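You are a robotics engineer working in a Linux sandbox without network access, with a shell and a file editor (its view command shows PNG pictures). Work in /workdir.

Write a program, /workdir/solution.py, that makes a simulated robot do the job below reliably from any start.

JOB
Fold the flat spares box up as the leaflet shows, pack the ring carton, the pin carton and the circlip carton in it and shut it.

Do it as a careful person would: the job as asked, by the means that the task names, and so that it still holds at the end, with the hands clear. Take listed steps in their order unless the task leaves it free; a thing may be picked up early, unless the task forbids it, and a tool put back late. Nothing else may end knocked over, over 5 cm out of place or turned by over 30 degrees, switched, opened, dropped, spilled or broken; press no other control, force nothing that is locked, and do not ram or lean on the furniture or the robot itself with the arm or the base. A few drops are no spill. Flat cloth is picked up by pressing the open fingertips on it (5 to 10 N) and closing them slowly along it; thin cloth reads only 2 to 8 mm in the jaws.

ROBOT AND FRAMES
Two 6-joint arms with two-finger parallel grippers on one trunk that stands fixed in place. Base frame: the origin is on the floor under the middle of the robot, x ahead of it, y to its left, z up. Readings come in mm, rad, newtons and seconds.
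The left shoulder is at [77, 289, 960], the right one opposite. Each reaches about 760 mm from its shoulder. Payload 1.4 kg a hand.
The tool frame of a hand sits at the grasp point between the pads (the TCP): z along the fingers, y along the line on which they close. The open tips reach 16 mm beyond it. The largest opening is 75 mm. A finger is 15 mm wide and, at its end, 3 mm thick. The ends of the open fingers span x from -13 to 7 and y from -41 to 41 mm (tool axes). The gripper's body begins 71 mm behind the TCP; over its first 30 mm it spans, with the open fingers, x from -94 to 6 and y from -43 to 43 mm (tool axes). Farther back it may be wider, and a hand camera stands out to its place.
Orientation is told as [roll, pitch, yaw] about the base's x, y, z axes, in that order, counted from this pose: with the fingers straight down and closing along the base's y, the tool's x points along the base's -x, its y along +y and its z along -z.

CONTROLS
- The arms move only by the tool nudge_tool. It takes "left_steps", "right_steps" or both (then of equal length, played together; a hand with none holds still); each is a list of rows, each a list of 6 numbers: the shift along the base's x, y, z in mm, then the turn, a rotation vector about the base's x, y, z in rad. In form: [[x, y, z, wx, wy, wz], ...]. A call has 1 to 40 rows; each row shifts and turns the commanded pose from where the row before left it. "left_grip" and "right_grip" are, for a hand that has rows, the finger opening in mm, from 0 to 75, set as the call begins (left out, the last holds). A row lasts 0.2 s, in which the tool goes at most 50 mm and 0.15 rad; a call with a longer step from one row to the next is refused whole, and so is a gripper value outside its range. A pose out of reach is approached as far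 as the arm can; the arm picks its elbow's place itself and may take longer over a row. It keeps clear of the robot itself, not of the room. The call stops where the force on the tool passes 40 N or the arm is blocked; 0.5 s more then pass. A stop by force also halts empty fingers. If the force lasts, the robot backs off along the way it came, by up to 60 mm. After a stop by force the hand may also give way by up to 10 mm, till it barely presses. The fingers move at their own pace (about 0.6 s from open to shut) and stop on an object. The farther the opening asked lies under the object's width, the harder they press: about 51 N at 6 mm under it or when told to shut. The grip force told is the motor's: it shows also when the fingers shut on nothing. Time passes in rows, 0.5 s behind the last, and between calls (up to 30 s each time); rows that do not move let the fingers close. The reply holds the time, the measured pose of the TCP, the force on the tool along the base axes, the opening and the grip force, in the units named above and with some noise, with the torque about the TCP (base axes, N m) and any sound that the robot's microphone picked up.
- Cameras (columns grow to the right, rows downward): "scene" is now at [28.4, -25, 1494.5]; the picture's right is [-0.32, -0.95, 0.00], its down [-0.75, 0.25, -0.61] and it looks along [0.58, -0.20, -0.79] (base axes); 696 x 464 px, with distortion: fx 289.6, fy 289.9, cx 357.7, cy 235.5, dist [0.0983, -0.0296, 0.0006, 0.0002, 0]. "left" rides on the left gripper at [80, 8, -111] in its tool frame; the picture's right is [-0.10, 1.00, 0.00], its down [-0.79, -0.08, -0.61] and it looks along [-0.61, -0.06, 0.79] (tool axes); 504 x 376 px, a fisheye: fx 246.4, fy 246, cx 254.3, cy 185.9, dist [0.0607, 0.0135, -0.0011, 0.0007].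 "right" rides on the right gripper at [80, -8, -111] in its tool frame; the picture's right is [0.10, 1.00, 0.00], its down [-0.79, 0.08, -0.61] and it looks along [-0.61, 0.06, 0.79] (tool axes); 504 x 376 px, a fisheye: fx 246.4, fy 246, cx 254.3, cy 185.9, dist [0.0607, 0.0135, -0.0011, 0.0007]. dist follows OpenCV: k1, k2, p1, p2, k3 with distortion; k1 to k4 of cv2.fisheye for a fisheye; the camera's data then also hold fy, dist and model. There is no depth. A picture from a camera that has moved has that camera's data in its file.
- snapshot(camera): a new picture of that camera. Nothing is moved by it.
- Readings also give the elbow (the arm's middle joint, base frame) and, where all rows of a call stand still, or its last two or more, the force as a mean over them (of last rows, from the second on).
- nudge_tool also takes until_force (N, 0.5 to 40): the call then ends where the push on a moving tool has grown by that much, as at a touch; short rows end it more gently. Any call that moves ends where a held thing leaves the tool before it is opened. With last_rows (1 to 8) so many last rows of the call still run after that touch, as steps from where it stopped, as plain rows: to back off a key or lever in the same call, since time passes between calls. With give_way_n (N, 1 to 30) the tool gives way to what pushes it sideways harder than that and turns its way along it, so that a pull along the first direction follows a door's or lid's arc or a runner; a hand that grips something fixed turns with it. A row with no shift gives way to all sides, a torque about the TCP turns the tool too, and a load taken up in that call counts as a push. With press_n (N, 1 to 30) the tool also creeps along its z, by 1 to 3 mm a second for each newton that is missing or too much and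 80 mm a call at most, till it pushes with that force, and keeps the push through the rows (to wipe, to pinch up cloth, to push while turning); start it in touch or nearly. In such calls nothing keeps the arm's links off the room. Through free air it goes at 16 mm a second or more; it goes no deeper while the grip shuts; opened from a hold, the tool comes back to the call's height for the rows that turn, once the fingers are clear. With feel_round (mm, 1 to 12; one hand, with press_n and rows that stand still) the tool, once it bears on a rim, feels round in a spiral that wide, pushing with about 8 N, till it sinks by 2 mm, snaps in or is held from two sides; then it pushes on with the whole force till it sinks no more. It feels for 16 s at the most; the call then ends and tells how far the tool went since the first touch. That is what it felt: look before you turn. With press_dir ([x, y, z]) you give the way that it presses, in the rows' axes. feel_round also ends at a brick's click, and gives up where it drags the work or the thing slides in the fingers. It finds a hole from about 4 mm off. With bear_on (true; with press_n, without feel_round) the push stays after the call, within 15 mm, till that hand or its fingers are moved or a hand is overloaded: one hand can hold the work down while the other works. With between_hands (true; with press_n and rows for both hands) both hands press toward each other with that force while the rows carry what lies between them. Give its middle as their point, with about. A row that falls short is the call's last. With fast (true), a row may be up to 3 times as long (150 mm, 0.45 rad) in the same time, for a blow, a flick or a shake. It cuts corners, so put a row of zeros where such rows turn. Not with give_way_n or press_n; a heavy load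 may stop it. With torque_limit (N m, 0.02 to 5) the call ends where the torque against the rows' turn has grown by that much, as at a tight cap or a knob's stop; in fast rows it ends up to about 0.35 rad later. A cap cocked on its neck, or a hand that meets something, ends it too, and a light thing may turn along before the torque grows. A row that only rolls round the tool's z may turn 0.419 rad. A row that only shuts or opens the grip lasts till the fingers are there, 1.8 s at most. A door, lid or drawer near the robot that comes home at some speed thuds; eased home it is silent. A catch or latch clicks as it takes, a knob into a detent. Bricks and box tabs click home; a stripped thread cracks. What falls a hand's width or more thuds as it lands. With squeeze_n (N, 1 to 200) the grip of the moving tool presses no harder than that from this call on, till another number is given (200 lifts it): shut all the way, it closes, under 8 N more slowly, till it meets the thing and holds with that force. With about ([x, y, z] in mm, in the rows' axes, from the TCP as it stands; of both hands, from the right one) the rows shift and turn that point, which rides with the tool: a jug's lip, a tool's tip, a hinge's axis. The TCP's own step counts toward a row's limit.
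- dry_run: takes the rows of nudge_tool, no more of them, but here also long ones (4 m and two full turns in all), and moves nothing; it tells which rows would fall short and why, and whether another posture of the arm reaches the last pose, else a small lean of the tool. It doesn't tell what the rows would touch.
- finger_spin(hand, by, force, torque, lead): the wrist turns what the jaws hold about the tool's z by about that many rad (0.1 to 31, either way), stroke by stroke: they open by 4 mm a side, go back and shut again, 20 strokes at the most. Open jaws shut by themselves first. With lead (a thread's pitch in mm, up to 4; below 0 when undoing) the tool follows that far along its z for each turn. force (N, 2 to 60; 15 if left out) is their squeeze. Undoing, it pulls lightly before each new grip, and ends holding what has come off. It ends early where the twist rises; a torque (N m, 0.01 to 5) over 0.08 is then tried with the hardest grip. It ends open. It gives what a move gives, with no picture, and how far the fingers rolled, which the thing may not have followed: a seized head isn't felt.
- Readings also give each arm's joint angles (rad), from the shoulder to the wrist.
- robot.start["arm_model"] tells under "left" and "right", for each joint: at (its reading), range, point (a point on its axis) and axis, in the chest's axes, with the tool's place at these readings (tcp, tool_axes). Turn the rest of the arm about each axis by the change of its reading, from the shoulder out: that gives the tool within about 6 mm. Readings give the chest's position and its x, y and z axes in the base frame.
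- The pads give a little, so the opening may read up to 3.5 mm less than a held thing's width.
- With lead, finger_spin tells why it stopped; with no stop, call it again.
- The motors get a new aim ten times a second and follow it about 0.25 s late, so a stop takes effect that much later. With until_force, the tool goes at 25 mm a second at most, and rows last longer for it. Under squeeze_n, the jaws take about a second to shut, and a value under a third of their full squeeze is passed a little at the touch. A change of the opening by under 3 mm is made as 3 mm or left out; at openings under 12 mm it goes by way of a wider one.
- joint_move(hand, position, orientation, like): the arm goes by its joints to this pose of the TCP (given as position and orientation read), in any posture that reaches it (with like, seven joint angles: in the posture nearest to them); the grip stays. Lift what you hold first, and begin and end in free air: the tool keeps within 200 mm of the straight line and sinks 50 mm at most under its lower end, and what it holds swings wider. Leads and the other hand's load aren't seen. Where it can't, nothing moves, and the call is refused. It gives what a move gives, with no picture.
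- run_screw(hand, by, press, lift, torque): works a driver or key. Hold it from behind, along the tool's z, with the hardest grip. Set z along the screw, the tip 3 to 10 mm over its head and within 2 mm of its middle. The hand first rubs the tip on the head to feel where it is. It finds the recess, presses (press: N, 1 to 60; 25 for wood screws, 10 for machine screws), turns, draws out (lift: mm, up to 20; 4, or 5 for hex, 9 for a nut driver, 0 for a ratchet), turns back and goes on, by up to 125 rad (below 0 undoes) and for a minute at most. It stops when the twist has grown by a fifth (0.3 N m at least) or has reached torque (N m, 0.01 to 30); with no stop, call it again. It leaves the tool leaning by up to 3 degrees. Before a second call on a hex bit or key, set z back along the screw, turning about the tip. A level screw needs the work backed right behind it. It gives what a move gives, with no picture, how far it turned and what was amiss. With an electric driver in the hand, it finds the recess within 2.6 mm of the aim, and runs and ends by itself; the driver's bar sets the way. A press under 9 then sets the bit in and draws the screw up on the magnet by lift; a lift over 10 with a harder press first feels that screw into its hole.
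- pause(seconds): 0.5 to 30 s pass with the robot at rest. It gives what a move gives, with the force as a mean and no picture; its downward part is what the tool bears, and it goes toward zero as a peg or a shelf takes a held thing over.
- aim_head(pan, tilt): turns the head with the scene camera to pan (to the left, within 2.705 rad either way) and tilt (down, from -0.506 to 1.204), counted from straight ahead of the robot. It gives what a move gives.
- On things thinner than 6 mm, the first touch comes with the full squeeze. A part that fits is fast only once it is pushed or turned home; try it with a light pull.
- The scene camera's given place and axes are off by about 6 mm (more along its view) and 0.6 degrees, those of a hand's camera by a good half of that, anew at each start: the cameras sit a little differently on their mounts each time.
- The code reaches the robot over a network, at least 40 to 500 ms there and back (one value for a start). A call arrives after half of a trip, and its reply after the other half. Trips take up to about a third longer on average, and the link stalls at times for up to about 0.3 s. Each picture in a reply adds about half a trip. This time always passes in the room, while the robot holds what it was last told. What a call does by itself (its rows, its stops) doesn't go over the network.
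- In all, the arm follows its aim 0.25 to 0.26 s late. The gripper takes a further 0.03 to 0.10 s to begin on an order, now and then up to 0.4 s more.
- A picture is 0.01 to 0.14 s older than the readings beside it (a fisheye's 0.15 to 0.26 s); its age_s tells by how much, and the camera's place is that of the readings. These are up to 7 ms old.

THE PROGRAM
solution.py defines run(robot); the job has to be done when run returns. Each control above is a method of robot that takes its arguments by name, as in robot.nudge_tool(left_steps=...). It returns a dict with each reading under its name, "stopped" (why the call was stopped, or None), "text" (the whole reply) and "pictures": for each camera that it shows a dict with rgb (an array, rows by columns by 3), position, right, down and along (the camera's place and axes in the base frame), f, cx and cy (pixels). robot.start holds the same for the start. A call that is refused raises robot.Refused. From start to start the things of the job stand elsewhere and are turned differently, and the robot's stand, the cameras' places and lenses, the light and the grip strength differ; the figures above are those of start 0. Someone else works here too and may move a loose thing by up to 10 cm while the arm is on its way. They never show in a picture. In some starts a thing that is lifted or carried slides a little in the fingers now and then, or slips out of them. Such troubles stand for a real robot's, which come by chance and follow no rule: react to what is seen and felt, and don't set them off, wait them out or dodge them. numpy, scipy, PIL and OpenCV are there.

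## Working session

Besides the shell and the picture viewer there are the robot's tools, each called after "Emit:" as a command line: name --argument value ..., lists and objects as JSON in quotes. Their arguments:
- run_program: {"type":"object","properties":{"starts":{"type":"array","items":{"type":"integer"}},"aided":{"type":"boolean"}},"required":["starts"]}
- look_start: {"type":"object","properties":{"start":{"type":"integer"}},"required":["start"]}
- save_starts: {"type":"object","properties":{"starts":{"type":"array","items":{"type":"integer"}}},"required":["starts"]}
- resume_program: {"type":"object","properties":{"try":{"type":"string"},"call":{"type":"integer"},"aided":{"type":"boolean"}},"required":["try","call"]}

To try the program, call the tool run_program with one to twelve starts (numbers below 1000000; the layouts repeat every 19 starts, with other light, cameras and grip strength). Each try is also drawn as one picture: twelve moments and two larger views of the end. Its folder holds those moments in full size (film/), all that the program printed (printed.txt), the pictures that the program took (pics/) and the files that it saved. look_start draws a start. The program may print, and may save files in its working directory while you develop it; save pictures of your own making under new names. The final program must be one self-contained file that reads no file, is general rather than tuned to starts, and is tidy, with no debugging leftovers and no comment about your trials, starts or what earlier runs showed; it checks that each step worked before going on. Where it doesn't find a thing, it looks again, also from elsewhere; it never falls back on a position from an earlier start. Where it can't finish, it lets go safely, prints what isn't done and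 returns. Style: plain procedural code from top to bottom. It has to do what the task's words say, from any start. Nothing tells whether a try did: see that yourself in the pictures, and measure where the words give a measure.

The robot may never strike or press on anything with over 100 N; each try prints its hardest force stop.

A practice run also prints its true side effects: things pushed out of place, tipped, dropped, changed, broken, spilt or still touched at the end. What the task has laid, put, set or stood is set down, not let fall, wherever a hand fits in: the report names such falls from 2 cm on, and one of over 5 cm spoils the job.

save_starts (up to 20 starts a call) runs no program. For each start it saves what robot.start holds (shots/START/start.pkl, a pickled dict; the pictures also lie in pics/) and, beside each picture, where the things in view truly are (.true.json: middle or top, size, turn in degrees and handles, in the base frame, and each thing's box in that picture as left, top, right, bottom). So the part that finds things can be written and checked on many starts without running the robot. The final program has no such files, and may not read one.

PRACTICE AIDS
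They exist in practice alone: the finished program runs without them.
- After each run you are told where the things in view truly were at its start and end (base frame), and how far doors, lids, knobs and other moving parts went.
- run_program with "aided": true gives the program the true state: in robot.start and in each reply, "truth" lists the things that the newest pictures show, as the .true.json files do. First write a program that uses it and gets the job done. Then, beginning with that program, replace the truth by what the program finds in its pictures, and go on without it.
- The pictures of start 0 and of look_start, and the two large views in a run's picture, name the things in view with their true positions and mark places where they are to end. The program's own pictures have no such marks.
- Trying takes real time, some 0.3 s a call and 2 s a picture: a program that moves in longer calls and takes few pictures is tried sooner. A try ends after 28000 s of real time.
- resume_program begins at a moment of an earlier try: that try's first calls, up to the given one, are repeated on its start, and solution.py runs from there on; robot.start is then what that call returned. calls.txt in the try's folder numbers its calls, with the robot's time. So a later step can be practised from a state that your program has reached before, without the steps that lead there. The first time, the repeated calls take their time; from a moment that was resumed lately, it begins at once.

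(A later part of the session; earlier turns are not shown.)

```bash
cd /workdir && wc -l src/*.py && cat src/a_base.py src/b_state.py
```

```text
   303 src/a_base.py
   227 src/b_state.py
   273 src/c_vision.py
   163 src/d_things.py
   200 src/e_motion.py
   215 src/f_clear.py
   170 src/g_survey.py
   174 src/h_hold.py
   270 src/i_fold.py
    72 src/i_pry.py
   195 src/j_slide.py
   308 src/k_walls.py
   196 src/l_lid.py
   193 src/m_pack.py
   226 src/n_shut.py
    92 src/z_dev.py
  3277 total
"""Folds a flat mailer box, packs three cartons in it and shuts it.

Lengths are in mm and angles in rad unless a name says otherwise. A pose is a
pair (position, rotation matrix) in the robot's base frame. The box frame has
its origin in the middle of the floor panel, u along the creases of the front
and back walls, v toward the lid and w up.
"""
from types import SimpleNamespace

import cv2
import numpy as np
from scipy.spatial.transform import Rotation

HANDS = ("left", "right")
OTHER = {"left": "right", "right": "left"}
EX, EY, EZ = np.eye(3)
DOWN = np.diag([-1.0, 1.0, -1.0])
DEG = np.pi / 180


class Failed(Exception):
    """A step of the job could not be done."""


# ---------------------------------------------------------------- geometry

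def unit(v):
    v = np.asarray(v, float)
    return v / np.maximum(np.linalg.norm(v, axis=-1, keepdims=True), 1e-12)


def turn(rotvec):
    return Rotation.from_rotvec(rotvec).as_matrix()


def turn_between(start, end):
    return Rotation.from_matrix(end @ np.swapaxes(start, -1, -2)).as_rotvec()


def spin(axis, angle):
    """Rotation matrices about base axis 0, 1 or 2."""
    angle = np.asarray(angle, float)
    i, j = (axis + 1) % 3, (axis + 2) % 3
    m = np.zeros(angle.shape + (3, 3))
    m[..., axis, axis] = 1
    m[..., i, i] = m[..., j, j] = np.cos(angle)
    m[..., j, i] = np.sin(angle)
    m[..., i, j] = -np.sin(angle)
    return m


def place(pose, points):
    return np.asarray(points, float) @ pose[1].T + pose[0]


def local(pose, points):
    return (np.asarray(points, float) - pose[0]) @ pose[1]


def turned(rot, points):
    return np.einsum("...ij,nj->...ni", rot, points)


def heading_of(way):
    return np.arctan2(way[1], way[0])


def between(table, at):
    """Rows of a table at fractional indices."""
    return np.stack([np.interp(at, np.arange(len(table)), column) for column in table.T], -1)


def wrap(angle):
    return (angle + np.pi) % (2 * np.pi) - np.pi


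def project(lens, pose, points):
    """Pixels of base-frame points for a camera at pose."""
    q = local(pose, points)
    d = lens["dist"]
    if lens["model"] == "fisheye":
        r = np.hypot(q[..., 0], q[..., 1])
        angle = np.minimum(np.arctan2(r, q[..., 2]), 1.9)
        t = angle ** 2
        scale = angle * (1 + t * (d[0] + t * (d[1] + t * (d[2] + t * d[3])))) / np.maximum(r, 1e-9)
        x, y = q[..., 0] * scale, q[..., 1] * scale
    else:
        depth = np.maximum(q[..., 2], 1.0)
        a, b = q[..., 0] / depth, q[..., 1] / depth
        t = np.minimum(a * a + b * b, 3.0)
        k = 1 + t * (d[0] + t * (d[1] + t * d[4]))
        x = a * k + 2 * d[2] * a * b + d[3] * (t + 2 * a * a)
        y = b * k + 2 * d[3] * a * b + d[2] * (t + 2 * b * b)
    return np.stack([lens["f"] * x + lens["cx"], lens["fy"] * y + lens["cy"]], -1)


def told_pose(picture):
    u, _, vt = np.linalg.svd(np.array([picture[k] for k in ("right", "down", "along")], float).T)
    return np.array(picture["position"], float), u @ vt


# ---------------------------------------------------------------- the arms

ARM_BASE = {"left": np.array([60.0, 300.0, 960.0]), "right": np.array([60.0, -300.0, 960.0])}
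SHOULDER, UPPER_ARM, WRIST_DROP = 20.0, 264.0, 74.0
FOREARM = np.array([245.0, 0.0, 60.0])
WRIST_IN_TOOL = np.array([-44.0, 0.0, -166.3])
JOINT_LOW = np.array([-2.5, -1.536, 0.035, -1.536, -1.536, -2.059])
JOINT_HIGH = np.array([2.5, 2.059, 3.054, 1.536, 1.536, 2.059])
LINK_MASS = np.array([1.3, 0.95, 0.45, 0.4, 0.75])


def chain(hand, q):
    """Tool position and rotation, and a point on and the axis of each joint."""
    q = np.asarray(q, float)
    yaw = spin(2, q[..., 0])
    fore = q[..., 1] + q[..., 2] - np.pi / 2
    pitch = yaw @ spin(1, fore + q[..., 3] - np.pi / 2)
    side = pitch @ spin(0, q[..., 4])
    rot = side @ spin(2, q[..., 5]) @ DOWN
    shoulder = ARM_BASE[hand] + yaw[..., 0] * SHOULDER
    elbow = shoulder + (yaw @ spin(1, q[..., 1]))[..., 2] * UPPER_ARM
    knuckle = elbow + yaw @ spin(1, fore) @ FOREARM
    wrist = knuckle - pitch[..., 2] * WRIST_DROP
    points = np.stack([ARM_BASE[hand] + 0 * wrist, shoulder, elbow, knuckle, wrist, wrist], -2)
    axes = np.stack([yaw[..., 2], yaw[..., 1], yaw[..., 1], yaw[..., 1], pitch[..., 0], side[..., 2]], -2)
    return wrist - rot @ WRIST_IN_TOOL, rot, points, axes


def solve_joints(hand, position, rot):
    """Joint angles for tool poses, and how far (rad) they stay inside their ranges."""
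    wrist = position + rot @ WRIST_IN_TOOL - ARM_BASE[hand]
    q0 = np.arctan2(wrist[..., 1], wrist[..., 0])
    m = spin(2, -q0) @ rot @ DOWN
    q4 = -np.arcsin(np.clip(m[..., 1, 2], -1, 1))
    pitch = np.arctan2(m[..., 0, 2], m[..., 2, 2])
    q5 = np.arctan2(m[..., 1, 0], m[..., 1, 1])
    r = np.hypot(wrist[..., 0], wrist[..., 1]) - SHOULDER + WRIST_DROP * np.sin(pitch)
    z = wrist[..., 2] + WRIST_DROP * np.cos(pitch)
    fore = np.linalg.norm(FOREARM)
    cos_bend = (r * r + z * z - UPPER_ARM ** 2 - fore ** 2) / (2 * UPPER_ARM * fore)
    bend = np.arccos(np.clip(cos_bend, -1, 1))
    q1 = np.arctan2(r, z) - np.arctan2(fore * np.sin(bend), UPPER_ARM + fore * np.cos(bend))
    q2 = bend + np.arctan2(FOREARM[2], FOREARM[0])
    q = np.stack([q0, q1, q2, pitch - q1 - q2 + np.pi, q4, q5], -1)
    room = np.minimum(q - JOINT_LOW, JOINT_HIGH - q).min(-1)
    return q, np.minimum(room, bend - 0.2 - np.maximum(cos_bend - 1, 0) * 3)


def gravity_load(hand, q):
    """Rough torque (N m) of the arm's weight about each joint."""
    tool, _, points, axes = chain(hand, q)
    ends = np.concatenate([points[..., 1:5, :], (0.75 * points[..., 5, :] + 0.25 * tool)[..., None, :],
                           (0.45 * points[..., 5, :] + 0.55 * tool)[..., None, :]], -2)
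    middles = (ends[..., :-1, :] + ends[..., 1:, :]) / 2
    lever = middles[..., None, :, :] - points[..., :, None, :]
    carried = np.arange(1, 6)[None, :] >= np.arange(6)[:, None]
    moment = (lever * (carried * LINK_MASS)[..., None]).sum(-2)
    return -9.81e-3 * (moment[..., 1] * axes[..., 0] - moment[..., 0] * axes[..., 1])


def twist_matrix(points, axes, at):
    """Shift and turn of the point at for a unit turn about each axis."""
    return np.vstack([np.cross(axes, at - points).T, axes.T])


# The hand, in tool axes. A finger is a claw: rows give z, its x from and to, and its thickness.
FINGER = np.array([[16, -5, 6, 2.5], [8, -11, 6.7, 3.5], [0, -18, 7.3, 6], [-10, -27, 8, 8.5], [-22, -37, 9, 12],
                   [-40, -55, 10.5, 19], [-50, -75, 11.5, 24], [-62, -94, 12, 25]])
TIP = np.array([0.5, 0.0, 16.0])


def finger_points(opening, side):
    z = np.array([16, 12, 8, 4, 0, -5, -10, -16, -22, -28, -34, -40, -45, -50, -56, -62.0])
    back, front, thick = (np.interp(-z, -FINGER[:, 0], FINGER[:, k]) for k in (1, 2, 3))
    return np.array([[x, side * (opening / 2 + y), z[i]] for i in range(len(z))
                     for x in np.linspace(back[i], front[i], 2 + int((front[i] - back[i]) / 25))
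                     for y in (0, thick[i])])


def grid_points(xs, ys, zs):
    return np.stack(np.meshgrid(xs, ys, zs), -1).reshape(-1, 3).astype(float)


PALM = grid_points(np.linspace(-94, 15, 5), np.linspace(-48, 48, 5), [-63, -92])
BARREL = np.array([[-44 + 32 * np.cos(a), 32 * np.sin(a), z]
                   for a in np.arange(8) * np.pi / 4 for z in (-120, -160, -195)])
CAMERA_BODY = np.vstack([grid_points([68, 108], [-25, 25], [-102, -142]), grid_points([15, 40], [-6, 6], [-120])])


def hand_parts(opening):
    return [finger_points(opening, 1), finger_points(opening, -1), PALM, BARREL, CAMERA_BODY]


# ---------------------------------------------------------------- the box

HALF_CARD = 1.5
WALL_U, WALL_V, WALL_H = 96.5, 71.5, 48.1


def mirrored(half):
    return half + [(-u, v) for u, v in half[::-1]]


def box_panels():
    """Name, parent, a point of its crease, the way it extends from there, and its flat outline."""
    panels = [("floor", None, (0, 0), (0, 0), mirrored([(96.5, -71.5), (96.5, 71.5)]))]
    for s, tag in ((-1, "-"), (1, "+")):
        side = [(96.5, -68.3), (144.6, -68.3), (144.6, 68.3), (96.5, 68.3)]
        front = [(99.8, -68.3), (99.8, -126.8), (132, -126.8), (142.7, -107), (142.7, -68.3)]
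        back = [(99.8, 68.3), (142.4, 68.3), (142.4, 105), (132.2, 124), (99.8, 124)]
        panels += [("side" + tag, "floor", (s * 96.5, 0), (s, 0), [(s * u, v) for u, v in side]),
                   ("front ear" + tag, "side" + tag, (0, -68.3), (0, -1), [(s * u, v) for u, v in front]),
                   ("back ear" + tag, "side" + tag, (0, 68.3), (0, 1), [(s * u, v) for u, v in back])]
    panels += [("front", "floor", (0, -71.5), (0, -1), mirrored([(97.8, -119.6), (97.8, -71.5)])),
               ("rim", "front", (0, -119.6), (0, -1), mirrored([(94, -126.6), (94, -119.6)])),
               ("inner", "rim", (0, -126.6), (0, -1), mirrored([(91, -170.6), (94, -126.6)])),
               ("back", "floor", (0, 71.5), (0, 1), mirrored([(96, 71.5), (96, 119.6)])),
               ("lid", "back", (0, 119.6), (0, 1), mirrored([(92, 119.6), (92, 252.6)])),
               ("flap", "lid", (0, 252.6), (0, 1), mirrored([(86, 252.6), (75.5, 292)]))]
    wing = [(92, 127), (104, 130.5), (112, 138.3), (122, 152.3), (131.4, 171), (131.4, 231), (92, 245)]
    for s, tag in ((-1, "-"), (1, "+")):
        panels.append(("wing" + tag, "lid", (s * 92, 0), (s, 0), [(s * u, v) for u, v in wing]))
    names = [p[0] for p in panels]
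    made = []
    for name, parent, point, way, outline in panels:
        corners = np.array(outline, float)
        ahead = np.roll(corners, -1, 0) - corners
        normals = unit(ahead[:, ::-1] * [1, -1])
        normals *= np.sign(((corners - corners.mean(0)) * normals).sum(1))[:, None]
        index = len(made)
        made.append(SimpleNamespace(
            name=name, parent=names.index(parent) if parent else -1, point=np.array([*point, 0.0]),
            way=np.array([*way, 0.0]), axis=np.cross([*way, 0.0], EZ), corners=corners, normals=normals,
            limits=(corners * normals).sum(1),
            line=(made[names.index(parent)].line + [index]) if parent else []))
    return made


PANELS = box_panels()
INDEX = {p.name: i for i, p in enumerate(PANELS)}
TAG = {-1: "-", 1: "+"}
FRONT_PANELS = ("front", "rim", "inner", "front ear-", "front ear+")
LOCKED_PANELS = FRONT_PANELS + ("side-", "side+")
MOVED_BY = np.array([[k in p.line for k in range(1, len(PANELS))] for p in PANELS])


def panel_poses(box, folds):
    """Pose of every panel's flat coordinates; folds has the crease angle of each panel but the floor."""
    poses = [box]
    for panel, angle in zip(PANELS[1:], folds):
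        rot = turn(panel.axis * angle)
        parent = poses[panel.parent]
        poses.append((place(parent, panel.point - rot @ panel.point), parent[1] @ rot))
    return poses


def outside(panel, flat_points):
    """How far points of a panel's plane lie outside its outline (below 0: inside)."""
    beyond = panel.normals @ flat_points[..., :2].reshape(-1, 2).T - panel.limits[:, None]
    return beyond.max(0).reshape(flat_points.shape[:-1])


def panel_distance(panel, pose, points):
    q = local(pose, points)
    return np.sqrt(np.maximum(outside(panel, q), 0) ** 2 + q[..., 2] ** 2) - HALF_CARD


def ray_depths(poses, eye, points, grow=0.0):
    """For each panel, where the rays from eye meet it, as a share of the way to points."""
    depths = np.full((len(PANELS), len(points)), np.inf)
    for k, (panel, pose) in enumerate(zip(PANELS, poses)):
        start = local(pose, eye)
        way = (points - eye) @ pose[1]
        share = -start[2] / np.where(np.abs(way[:, 2]) < 1e-9, 1e-9, way[:, 2])
        hit = (share > 0) & (outside(panel, start + way * share[:, None]) < grow)
        depths[k, hit] = share[hit]
    return depths


def outline_samples(step=5.0):
    """Points on the panels' edges: panel, place, outward normal, and whether the edge is a crease."""
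    rows = []
    for k, panel in enumerate(PANELS):
        for a, b, normal in zip(panel.corners, np.roll(panel.corners, -1, 0), panel.normals):
            length = np.linalg.norm(b - a)
            beyond = (a + b) / 2 + 0.5 * normal
            own = k > 0 and outside(PANELS[panel.parent], beyond) < 0
            if any(c.parent == k and outside(c, beyond) < 0 for c in PANELS) or length < 9:
                continue
            for s in np.linspace(3, length - 3, max(2, int(length / step))):
                p = a + (b - a) * s / length
                if panel.name == "inner" and normal[1] < -0.9:
                    if min(abs(abs(p[0]) - 35.5), abs(abs(p[0]) - 68.5)) < 3:
                        continue
                    p = p - [0, 3.1 * (35.5 < abs(p[0]) < 68.5)]
                rows.append([k, *p, 0, *normal, 0, own])
    rows = np.array(rows)
    return SimpleNamespace(panel=rows[:, 0].astype(int), at=rows[:, 1:4], normal=rows[:, 4:7], crease=rows[:, 7] > 0)


EDGES = outline_samples()

# ---------------------------------------------------------------- what is known
# One Kalman filter holds the box's pose, its crease angles, the head camera's error and, for each
# arm, the errors that lie between its motors' readings and its true hand and camera.

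FOLDS, HEAD = slice(6, 20), slice(20, 26)
STAND = [0, 1, 5]  # the box's x, y and yaw
JOINT_TERMS = 7
ARM_SPREAD = np.concatenate([
    [.015, .015, .015, .04, .04, .04], [.002, .002, .002, .003, .003, .003], [.008] * 6, [.008] * 6,
    [0, .001, .002, .01, .02, .02], [.002, .001, .001, .002, .002, .003], [0, 0, 0, .003, .003, .003],
    [3, 3, 3, .006, .006, .006], [2.5, 2.5, 2.5, .005, .005, .005]]) + 1e-6
ARM = {hand: slice(26 + i * len(ARM_SPREAD), 26 + (i + 1) * len(ARM_SPREAD)) for i, hand in enumerate(HANDS)}
HOME_JOINTS = np.array([0.0, 0.5, 1.6, 0.8, 0.0, 0.0])
TABLE_GUESS = 740.0
JOINT_LAG = np.array([.007, .006, .016, .016, .014, .013])
LAG_PER_LOAD = np.array([0, .0019, 0, .003, 0, 0])
JOINT_STIFFNESS = np.array([80.0, 80.0, 80.0, 10.0, 10.0, 10.0])  # N m per rad between aim and reading
JOINT_FLEX = np.array([.0006, .0006, .0012, .008, .009, .009])     # rad per N m between reading and link


def told_tool(reply, hand):
    rot = Rotation.from_euler("xyz", reply[hand + "_orientation"]).as_matrix() @ DOWN
    return np.array(reply[hand + "_position"], float), rot


def new_job(robot):
    start = robot.start
    spread = np.concatenate([[1, 1, 15, 1e-4, 1e-4, 1e-2], [1e-3] * 14, [4, 4, 6, .008, .008, .008],
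                             ARM_SPREAD, ARM_SPREAD])
    job = SimpleNamespace(robot=robot, x=np.zeros(len(spread)), cov=np.diag(spread ** 2), arms={}, reply=start,
                          cartons={}, packed={}, leaflet=(np.array([3000.0, 0, 0]), np.eye(3)), table=None,
                          footing=None, clicks=0, locked=False, before=np.zeros(len(PANELS) - 1), tried=[],
                          variety=0.0, random=np.random.default_rng(0))
    job.x[2] = TABLE_GUESS + HALF_CARD
    for hand in HANDS:
        tool = told_tool(start, hand)
        camera = told_pose(start["pictures"][hand])
        q = solve_joints(hand, *tool)[0]
        job.arms[hand] = SimpleNamespace(
            q=q, aim=q.copy(), way=np.zeros(6), opening=start[hand + "_grip_width"], lost=0.001,
            mount=(local(tool, camera[0]), tool[1].T @ camera[1]), lag_scale=np.ones(6), holds=None,
            hold_aim=None, gripping=False, asked=75.0, load=None)
    return job


def box_pose(x):
    return x[:3].copy(), spin(2, x[5]) @ spin(1, x[4]) @ spin(0, x[3])


def in_box(job, point):
    return place(box_pose(job.x), point)


def box_heading(job, way):
    """Base-frame heading of a level direction of the box frame."""
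    return job.x[5] + heading_of(way)


def table_height(job):
    return job.x[2] - HALF_CARD


def present_panels(job):
    return panel_poses(box_pose(job.x), job.x[FOLDS])


def folded(job, angles):
    """The panels' poses with some creases at other angles."""
    return panel_poses(box_pose(job.x), [angles.get(p.name, now) for p, now in zip(PANELS[1:], job.x[FOLDS])])


def fold(job, name):
    return job.x[FOLDS][INDEX[name] - 1]


def expect(job, name, angle, spread):
    """Tells the filter that a crease has been moved."""
    i = FOLDS.start + INDEX[name] - 1
    job.x[i] = angle
    job.cov[i, :] = job.cov[:, i] = 0
    job.cov[i, i] = spread ** 2


def expect_curl(job, angle, spread):
    """Tells the filter the angle between the front and the inner wall, which the rim's two creases share."""
    share = np.interp(angle, [0, 60 * DEG, np.pi], [0, 52 * DEG, 78 * DEG])
    expect(job, "rim", share, spread)
    expect(job, "inner", angle - share, 4 * DEG)


def crease_spreads(job):
    return np.sqrt(np.diag(job.cov)[FOLDS])


def doubt(job, creases, spread):
    """Tells the filter that creases (panel indices) may have given, but for those that the tabs have locked."""
    i = [FOLDS.start + k - 1 for k in creases if not (job.locked and PANELS[k].name in LOCKED_PANELS)]
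    job.cov[i, i] += spread ** 2


def loosen(job, shift=0.0, folds=0.0):
    """Tells the filter that the box may have slid and its bent creases may have crept."""
    job.cov[STAND, STAND] += (shift * np.array([1, 1, 1 / 120])) ** 2
    doubt(job, 1 + np.flatnonzero(np.abs(job.x[FOLDS]) > 3 * DEG), folds)


def twin(job):
    """A copy of the job whose filter may be changed freely."""
    return SimpleNamespace(**{**vars(job), "x": job.x.copy(), "cov": job.cov.copy()})


def joint_terms(hand, q, way):
    """What each joint's error is made of: a constant, a wandering rest, runout, sag and play."""
    load = gravity_load(hand, q)
    one = np.ones_like(load)
    return np.stack([one, one, np.sin(q - HOME_JOINTS), np.cos(q - HOME_JOINTS) - 1,
                     load - [0, 7, 5, 0.4, 0, 0], way * one, np.tanh(load / 0.05)], -2)


def arm_errors(job, hand):
    values = job.x[ARM[hand]].reshape(-1, 6)
    return values[:JOINT_TERMS], values[JOINT_TERMS], values[JOINT_TERMS + 1]


def true_chain(job, hand, q, way):
    joints, foot, _ = arm_errors(job, hand)
    position, rot, points, axes = chain(hand, q + (joint_terms(hand, q, way) * joints).sum(-2))
    lean = (ARM_BASE[hand] + foot[:3], turn(foot[3:]))
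    return (place(lean, position - ARM_BASE[hand]), lean[1] @ rot,
            place(lean, points - ARM_BASE[hand]), axes @ lean[1].T)


def joint_lag(job, hand, q):
    """How far each joint stays behind its aim through friction."""
    return (JOINT_LAG + LAG_PER_LOAD * np.abs(gravity_load(hand, q))) * job.arms[hand].lag_scale


def joint_strain(job, hand):
    """The torque (N m) with which each joint pushes, beyond what friction explains."""
    arm = job.arms[hand]
    lag = 1.2 * joint_lag(job, hand, arm.q)
    return JOINT_STIFFNESS * (arm.aim - arm.q - np.clip(arm.aim - arm.q, -lag, lag))


def tool_pose(job, hand):
    arm = job.arms[hand]
    return true_chain(job, hand, arm.q - JOINT_FLEX * joint_strain(job, hand), arm.way)[:2]


def tip_place(job, hand, tip=TIP):
    return place(tool_pose(job, hand), tip)


def motor_joints(job, hand, position, rot):
    """The joint readings at which the true hand has these poses, and their room to the joints' ends."""
    joints, foot, _ = arm_errors(job, hand)
    lean = (ARM_BASE[hand] + foot[:3], turn(foot[3:]))
    true, room = solve_joints(hand, local(lean, position) + ARM_BASE[hand], lean[1].T @ rot)
    q = true - joints[0]
    q = true - (joint_terms(hand, q, 0.0) * joints).sum(-2)
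    bend = q[..., 2] - np.arctan2(FOREARM[2], FOREARM[0])
    spare_reach = (UPPER_ARM + np.linalg.norm(FOREARM)) * (np.cos(0.1) - np.cos(bend / 2))
    slack = np.min([np.minimum(q - JOINT_LOW, JOINT_HIGH - q).min(-1), bend - 0.2, spare_reach / 100], 0)
    return q, np.where(room < -0.1, room, slack)


def camera_mount(job, hand):
    mount, error = job.arms[hand].mount, arm_errors(job, hand)[2]
    return mount[0] + error[:3], turn(error[3:]) @ mount[1]


def camera_state(job, name, picture):
    """The camera's true pose, and how a change of the filter's state shifts and turns it."""
    told = told_pose(picture)
    slope = np.zeros((6, len(job.x)))
    if name == "scene":
        error = job.x[HEAD]
        slope[:, HEAD] = np.kron(np.eye(2), told[1])
        return (place(told, error[:3]), told[1] @ turn(error[3:])), slope
    arm = job.arms[name]
    rot = told[1] @ arm.mount[1].T
    q = solve_joints(name, told[0] - rot @ arm.mount[0], rot)[0]
    position, rot, points, axes = true_chain(job, name, q, arm.way)
    mount = camera_mount(job, name)
    eye = place((position, rot), mount[0])
    twist = twist_matrix(points, axes, eye)
    foot = np.hstack([np.eye(6)[:, :3], twist_matrix(ARM_BASE[name], np.eye(3), eye)])
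    slope[:, ARM[name]] = np.hstack([twist * term for term in joint_terms(name, q, arm.way)]
                                    + [foot, np.kron(np.eye(2), rot)])
    return (eye, rot @ mount[1]), slope


def absorb(job, slope, prior, change, posterior):
    """Takes into the filter what a fit found out about the quantities slope @ state."""
    gain = np.linalg.solve(prior, slope @ job.cov).T
    job.x = job.x + gain @ change
    job.cov = job.cov - gain @ (prior - posterior) @ gain.T
    job.cov = (job.cov + job.cov.T) / 2


def take_reply(job, reply):
    job.reply = reply
    job.clicks += sum(line.count("click") for line in reply["text"].splitlines() if line.startswith("heard"))
    for hand in HANDS:
        arm = job.arms[hand]
        q = solve_joints(hand, *told_tool(reply, hand))[0]
        keep = np.exp(-np.linalg.norm(q - arm.q) ** 1.5 / 0.8)
        i = np.arange(6, 12) + ARM[hand].start
        job.x[i] *= keep
        job.cov[i, :] *= keep
        job.cov[:, i] *= keep
        job.cov[i, i] += (1 - keep ** 2) * ARM_SPREAD[6:12] ** 2
        arm.q, arm.opening = q, reply[hand + "_grip_width"]


def arm_shapes(job, hand):
    """Point clouds whose hulls cover the hand and the arm's links."""
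    arm = job.arms[hand]
    position, rot, points, axes = true_chain(job, hand, arm.q, arm.way)
    ball = unit(grid_points([-1, 0, 1], [-1, 0, 1], [-1, 0, 1]))
    links = [np.concatenate([a + (b - a) * s + ball * radius for s in np.linspace(0, 1, 4)])
             for a, b, radius in ((points[0] - [0, 0, 60], points[1], 60), (points[1], points[2], 58),
                                  (points[2], points[3], 62), (points[3], points[4], 62),
                                  (points[4], points[4] + 80 * axes[4], 38))]
    return [place((position, rot), part) for part in hand_parts(arm.opening)] + links
```

```bash
cd /workdir && cat src/c_vision.py
```

```text
# ---------------------------------------------------------------- seeing the box

SHELF = grid_points(np.linspace(20, 165, 4), np.linspace(-420, 420, 9), [860, 900])


def take_picture(job, name):
    return job.robot.snapshot(camera=name)["pictures"][name]


def colour_maps(picture):
    """Warmth (log of red over blue) and log brightness."""
    rgb = cv2.GaussianBlur(picture["rgb"].astype(np.float32), (0, 0), 0.7) + 6
    return np.log(rgb[..., 0] / rgb[..., 2]), np.log(rgb.mean(2))


def sample(image, pixels, beyond=np.nan):
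    pixels = np.asarray(pixels, np.float32)
    flat = pixels.reshape(-1, pixels.shape[-2], 2) if pixels.ndim > 2 else pixels[None]
    if flat.size == 0:
        return np.zeros(pixels.shape[:-1], np.float32)
    values = cv2.remap(image, flat, None, cv2.INTER_LINEAR, borderMode=cv2.BORDER_CONSTANT, borderValue=beyond)
    return values.reshape(pixels.shape[:-1] + image.shape[2:])


def robot_mask(job, name, picture, camera):
    """1 where the robot may hide the scene, or the lens gives no picture."""
    mask = np.zeros(picture["rgb"].shape[:2], np.uint8)
    shapes = [SHELF] if name == "scene" else []
    for hand in HANDS:
        parts = arm_shapes(job, hand)
        shapes += parts[:3] if hand == name else parts
        if job.arms[hand].load is not None:
            shapes.append(place(tool_pose(job, hand), job.arms[hand].load))
    for points in shapes:
        points = points[unit(local(camera, points))[:, 2] > (0.3 if name == "scene" else 0.05)]
        if len(points) > 2:
            cv2.fillConvexPoly(mask, cv2.convexHull(project(picture, camera, points).round().astype(np.int32)), 1)
    if name != "scene":
        rows, columns = np.indices(mask.shape)
        mask[np.hypot(columns - picture["cx"], rows - picture["cy"]) > 1.13 * picture["f"]] = 1
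    size = 5 if name == "scene" else 9
    return cv2.dilate(mask, np.ones((size, size), np.uint8)).astype(np.float32)


def new_view(job, name, picture):
    camera, slope = camera_state(job, name, picture)
    warmth, light = colour_maps(picture)
    return SimpleNamespace(name=name, picture=picture, camera=camera, slope=slope, state=job.x.copy(), warmth=warmth,
                           light=light, mask=robot_mask(job, name, picture, camera), card=0.45, fit=None)


def shifted_camera(camera, change):
    return camera[0] + change[:3], turn(change[3:]) @ camera[1]


def view_camera(job, view):
    """The camera's pose for a view, by all that is known now."""
    return shifted_camera(view.camera, view.slope @ (job.x - view.state))


def visible_edges(view, camera, poses):
    """Where the panels' edges lie in the picture, and whether card or background lies beyond them."""
    panel, crease = EDGES.panel, EDGES.crease
    rots = np.array([p[1] for p in poses])[panel]
    points = np.array([p[0] for p in poses])[panel] + np.einsum("nij,nj->ni", rots, EDGES.at)
    outward = np.einsum("nij,nj->ni", rots, EDGES.normal)
    along = np.cross(rots[..., 2], outward)
    ray = unit(points - camera[0])
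    facing = -(ray * rots[..., 2]).sum(1)
    across = unit(np.cross(along, ray))
    across *= np.sign((across * outward).sum(1))[:, None]
    points = points + HALF_CARD * np.where(crease[:, None], across, rots[..., 2] * np.sign(facing)[:, None])
    pixels = project(view.picture, camera, points)
    gradient = np.stack([project(view.picture, camera, points + e) - pixels for e in np.eye(3)], -1)
    normal = unit(np.einsum("nij,nj->ni", gradient, along)[:, ::-1] * [1, -1])
    scale = np.einsum("ni,nij,nj->n", normal, gradient, across)
    normal *= np.sign(scale)[:, None]
    scale = np.maximum(np.abs(scale), 0.05)
    rows = np.arange(len(panel))
    depths = ray_depths(poses, camera[0], points - across * 1.0, 1.0)
    depths[panel, rows] = np.inf
    distance = np.linalg.norm(points - camera[0], axis=1)
    seen = depths.min(0) > 1 - 5 / distance
    depths = ray_depths(poses, camera[0], points + across * (1.5 + 2.5 / scale)[:, None])
    depths[panel, rows] = np.inf
    backed = np.isfinite(depths.min(0))
    seen &= ~(backed & (crease | (depths.min(0) < 1 + 7 / distance)))
    seen &= (sample(view.mask, pixels, 1.0) < 0.5) & (local(camera, points)[:, 2] > 20)
    seen &= np.abs(facing) * scale * 35 > 3
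    return SimpleNamespace(panel=panel[seen], points=points[seen], pixels=pixels[seen], normal=normal[seen],
                           scale=scale[seen], backed=backed[seen],
                           gradient=np.einsum("ni,nij->nj", normal, gradient)[seen])


def card_warmth(view, edges):
    inside = sample(view.warmth, edges.pixels - 5 * edges.normal)
    inside = inside[np.isfinite(inside)]
    return float(np.clip(np.percentile(inside, 75), 0.22, 0.75)) if len(inside) > 10 else 0.45


def edge_strength(view, edges, reach):
    """How much each place along the edges' normals looks like the edge of card."""
    offsets = np.arange(-reach - 2.5, reach + 2.6, 0.5)
    pixels = edges.pixels[:, None] + edges.normal[:, None] * offsets[:, None]
    warmth, light = sample(view.warmth, pixels), sample(view.light, pixels)
    free = sample(view.mask, pixels, 1.0) < 0.5
    cooler = warmth[:, 3:-7] - warmth[:, 7:-3]
    darker = light[:, 3:-7] - light[:, 7:-3]
    on_card = warmth[:, :-10] > view.card - 0.2
    off_card = warmth[:, 10:] < view.card - 0.17
    silhouette = (np.maximum(cooler, 0) + 0.6 * np.abs(darker)) * np.where(off_card, 1.0, 0.3)
    inner = np.maximum(darker, -0.7 * darker) * np.where(off_card, 0.3, 1.0)
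    strength = np.where(edges.backed[:, None], inner, silhouette) * (on_card & free[:, :-10] & free[:, 10:])
    return offsets[5:-5], np.nan_to_num(strength)


def strongest(offsets, strength, spread, least):
    """For each profile the offset of the best peak near its middle, and whether there is one."""
    padded = np.pad(strength, ((0, 0), (2, 2)))
    peaks = (strength >= padded[:, 1:-3]) & (strength >= padded[:, 3:-1]) & (strength > least)
    score = peaks * np.minimum(strength, 0.35) * np.exp(-0.5 * (offsets / spread[:, None]) ** 2)
    best = score.argmax(1)
    rows = np.arange(len(best))
    near = np.stack([padded[rows, best + k] for k in range(5)], 1)
    near = np.maximum(near - 0.5 * near[:, 2:3], 1e-9)
    return offsets[best] + 0.5 * (near @ np.arange(-2, 3)) / near.sum(1), score[rows, best] > 0.1 * least


def edge_slopes(edges, camera, poses):
    """Pixels by which each edge moves outward for a unit change of box pose, creases and camera pose."""
    g = edges.gradient
    origin, rot = poses[0]
    yaw = unit(rot[:, 0] * [1, 1, 0])
    axes = np.array([yaw, np.cross(EZ, yaw), EZ])
    pivots = np.array([place(pose, p.point) for pose, p in zip(poses[1:], PANELS[1:])])
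    creases = np.array([pose[1] @ p.axis for pose, p in zip(poses[1:], PANELS[1:])])
    folds = np.einsum("nkj,nj->nk", np.cross(creases, edges.points[:, None] - pivots), g) * MOVED_BY[edges.panel]
    return np.hstack([g, np.cross(edges.points - origin, g) @ axes.T, folds,
                      -g, -np.cross(edges.points - camera[0], g)])


def fit_box(job, view):
    """Fits the box's edges to one picture, and corrects the filter if enough of them are found."""
    slope = np.vstack([np.eye(len(job.x))[:20], view.slope])
    jitter = [0.3] * 3 + [0.0005 if view.name == "scene" else 0.0012] * 3
    prior = slope @ job.cov @ slope.T + np.diag(np.r_[[1e-12] * 20, np.square(jitter)])
    weight = np.linalg.inv(prior)
    change, posterior, shown, sought, count = np.zeros(26), prior, 0, 0, 0
    for shrink in (1.0, 0.7, 0.5, 0.3, 0.18, 0.1, 0.05, 0.0, 0.0):
        state = job.x[:20] + change[:20]
        camera = shifted_camera(view_camera(job, view), change[20:])
        poses = panel_poses(box_pose(state), state[FOLDS])
        edges = visible_edges(view, camera, poses)
        if len(edges.panel) < 8:
            break
        view.card = card_warmth(view, edges)
        slopes = edge_slopes(edges, camera, poses)
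        noise = np.hypot(0.45, 0.5 * edges.scale)
        leeway = np.sqrt(np.maximum(np.einsum("ni,ij,nj->n", slopes, shrink ** 2 * prior + posterior * (shrink < 1),
                                             slopes), 0))
        spread = np.minimum(np.hypot(leeway, 1.5 * noise), 22)
        found, ok = strongest(*edge_strength(view, edges, np.ceil(2.2 * spread.max())), spread, 0.05)
        step = np.zeros(26)
        for width in (1.5, 1.0, 0.6, 0.4):
            miss = found - slopes @ step
            tolerance = np.hypot(width * np.minimum(leeway, 22), 1.3 * noise)
            trust = ok * np.where(edges.backed, 0.5, 1.0) / (1 + (miss / tolerance) ** 2) ** 2
            trust = trust / (2.0 * np.hypot(noise, 0.25 * shrink * leeway)) ** 2
            posterior = np.linalg.inv(weight + slopes.T @ (slopes * trust[:, None]))
            step = posterior @ (slopes.T @ (trust * found) - weight @ change)
        change = change + step
        good = ok & (np.abs(found - slopes @ step) < 2.5 * noise)
        count, shown, sought = good.sum(), good[~edges.backed].sum(), (~edges.backed).sum()
    view.fit = SimpleNamespace(count=count, shown=shown, sought=sought)
    if count >= 25 and shown > 0.5 * sought:
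        absorb(job, slope, prior, change, posterior)


def fit_share(views):
    """The share of the box's outline that fitted views show, which is low too if they show little of it."""
    return sum(view.fit.shown for view in views) / max(sum(view.fit.sought for view in views), 25)


def edge_support(job, view):
    """By how much the edges that a view shows where they are expected outweigh those it does not."""
    edges = visible_edges(view, view_camera(job, view), present_panels(job))
    shown = edge_strength(view, edges, 1.5)[1].max(1, initial=0)
    return np.where(edges.backed, 0.6, 1) * np.clip(2 * edges.scale, 0.4, 1) @ (np.minimum(shown / 0.12, 1) - 0.55)


def fit_views(job, views):
    """Fits the box to several views, the farthest first. Returns the support that its edges then have."""
    for view in sorted(views, key=lambda view: -np.linalg.norm(view.camera[0] - job.x[:3])):
        fit_box(job, view)
    return sum(edge_support(job, view) for view in views)


def read_crease(job, views, name):
    """Tries a crease from all its angles, and keeps the one that the views bear out best."""
    k, curl, found = INDEX[name] - 1, name == "rim", []

    def angle_of(state):
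        return fold(state, name) + curl * fold(state, "inner")

    def suppose(state, angle, spread):
        return expect_curl(state, angle, spread) if curl else expect(state, name, angle, spread)

    before = crease_spreads(job)[k]
    for angle in (angle_of(job), *np.arange(-12, {"rim": 181, "back": 97, "lid": 97}.get(name, 121), 12) * DEG):
        trial = twin(job)
        suppose(trial, angle, 7 * DEG)
        support = fit_views(trial, views)
        surprise = ((angle_of(trial) - angle_of(job)) / before) ** 2 / 2
        found.append((support - surprise, angle_of(trial), crease_spreads(trial)[k]))
    _, angle, spread = max(found)
    suppose(job, angle, 5 * DEG if spread < 5 * DEG else before)


def read_creases(job, views):
    """Fits the box to several views, searching for each crease that is in doubt. Returns the edges' support."""
    for k in np.flatnonzero(crease_spreads(job) > 9 * DEG):
        if PANELS[k + 1].name != "inner":
            read_crease(job, views, PANELS[k + 1].name)
    return fit_views(job, views)


def finger_outline(opening):
    """Points on the fingers' outline as their own camera sees it, with the edges' directions and outsides."""
    rows = []
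    for side in (1, -1):
        for z in np.arange(13.0, -10, -2):
            back, front = (np.interp(-z, -FINGER[:, 0], FINGER[:, k]) for k in (1, 2))
            thick = 3 + 0.05 * (16 - z) + 0.003 * (16 - z) ** 2
            rows.append([back, side * opening / 2, z, 0.8, 0, 1, 0, -side, 0])
            rows.append([front, side * (opening / 2 + thick), z, -0.08, -side * 0.15, 1, 0, side, 0])
        for y in (1.0, 1.4, 1.8):
            rows.append([6, side * (opening / 2 + y), 16, 0, 1, 0, 0, 0, 1])
    rows = np.array(rows)
    return rows[:, :3], rows[:, 3:6], rows[:, 6:]


def fit_fingers(job, hand, picture):
    """Finds how the hand's camera sits on its mount from where it sees the open fingers."""
    points, along, away = finger_outline(job.arms[hand].opening)
    light = np.exp(colour_maps(picture)[1])
    slope = np.eye(len(job.x))[ARM[hand]][-6:]
    prior = slope @ job.cov @ slope.T
    weight = np.linalg.inv(prior)
    change = np.zeros(6)
    for spread in (7.0, 5.0, 3.0, 2.0, 1.5, 1.5):
        camera = shifted_camera(camera_mount(job, hand), change)
        pixels = project(picture, camera, points)
        gradient = np.stack([project(picture, camera, points + e) - pixels for e in np.eye(3)], -1)
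        normal = unit(np.einsum("nij,nj->ni", gradient, along)[:, ::-1] * [1, -1])
        normal *= np.sign(np.einsum("ni,nij,nj->n", normal, gradient, away))[:, None]
        g = np.einsum("ni,nij->nj", normal, gradient)
        offsets = np.arange(-2.5 * spread - 1, 2.5 * spread + 1.1, 0.5)
        profile = sample(light, pixels[:, None] + normal[:, None] * offsets[:, None])
        rise = (profile[:, 4:] - profile[:, :-4]) / 150 * (profile[:, :-4] < 120)
        found, ok = strongest(offsets[2:-2], np.nan_to_num(rise), np.full(len(points), spread), 0.1)
        slopes = np.hstack([-g, -np.cross(points - camera[0], g)])
        step = np.zeros(6)
        for tolerance in (spread, spread / 2):
            trust = ok / (1 + ((found - slopes @ step) / tolerance) ** 2) ** 2 / 0.8 ** 2
            posterior = np.linalg.inv(weight + slopes.T @ (slopes * trust[:, None]))
            step = posterior @ (slopes.T @ (trust * found) - weight @ change)
        change = change + step
    share = (ok & (np.abs(found) < 1.2)).mean()
    if share > 0.7:
        absorb(job, slope, prior, change, posterior)
    return share > 0.7
```

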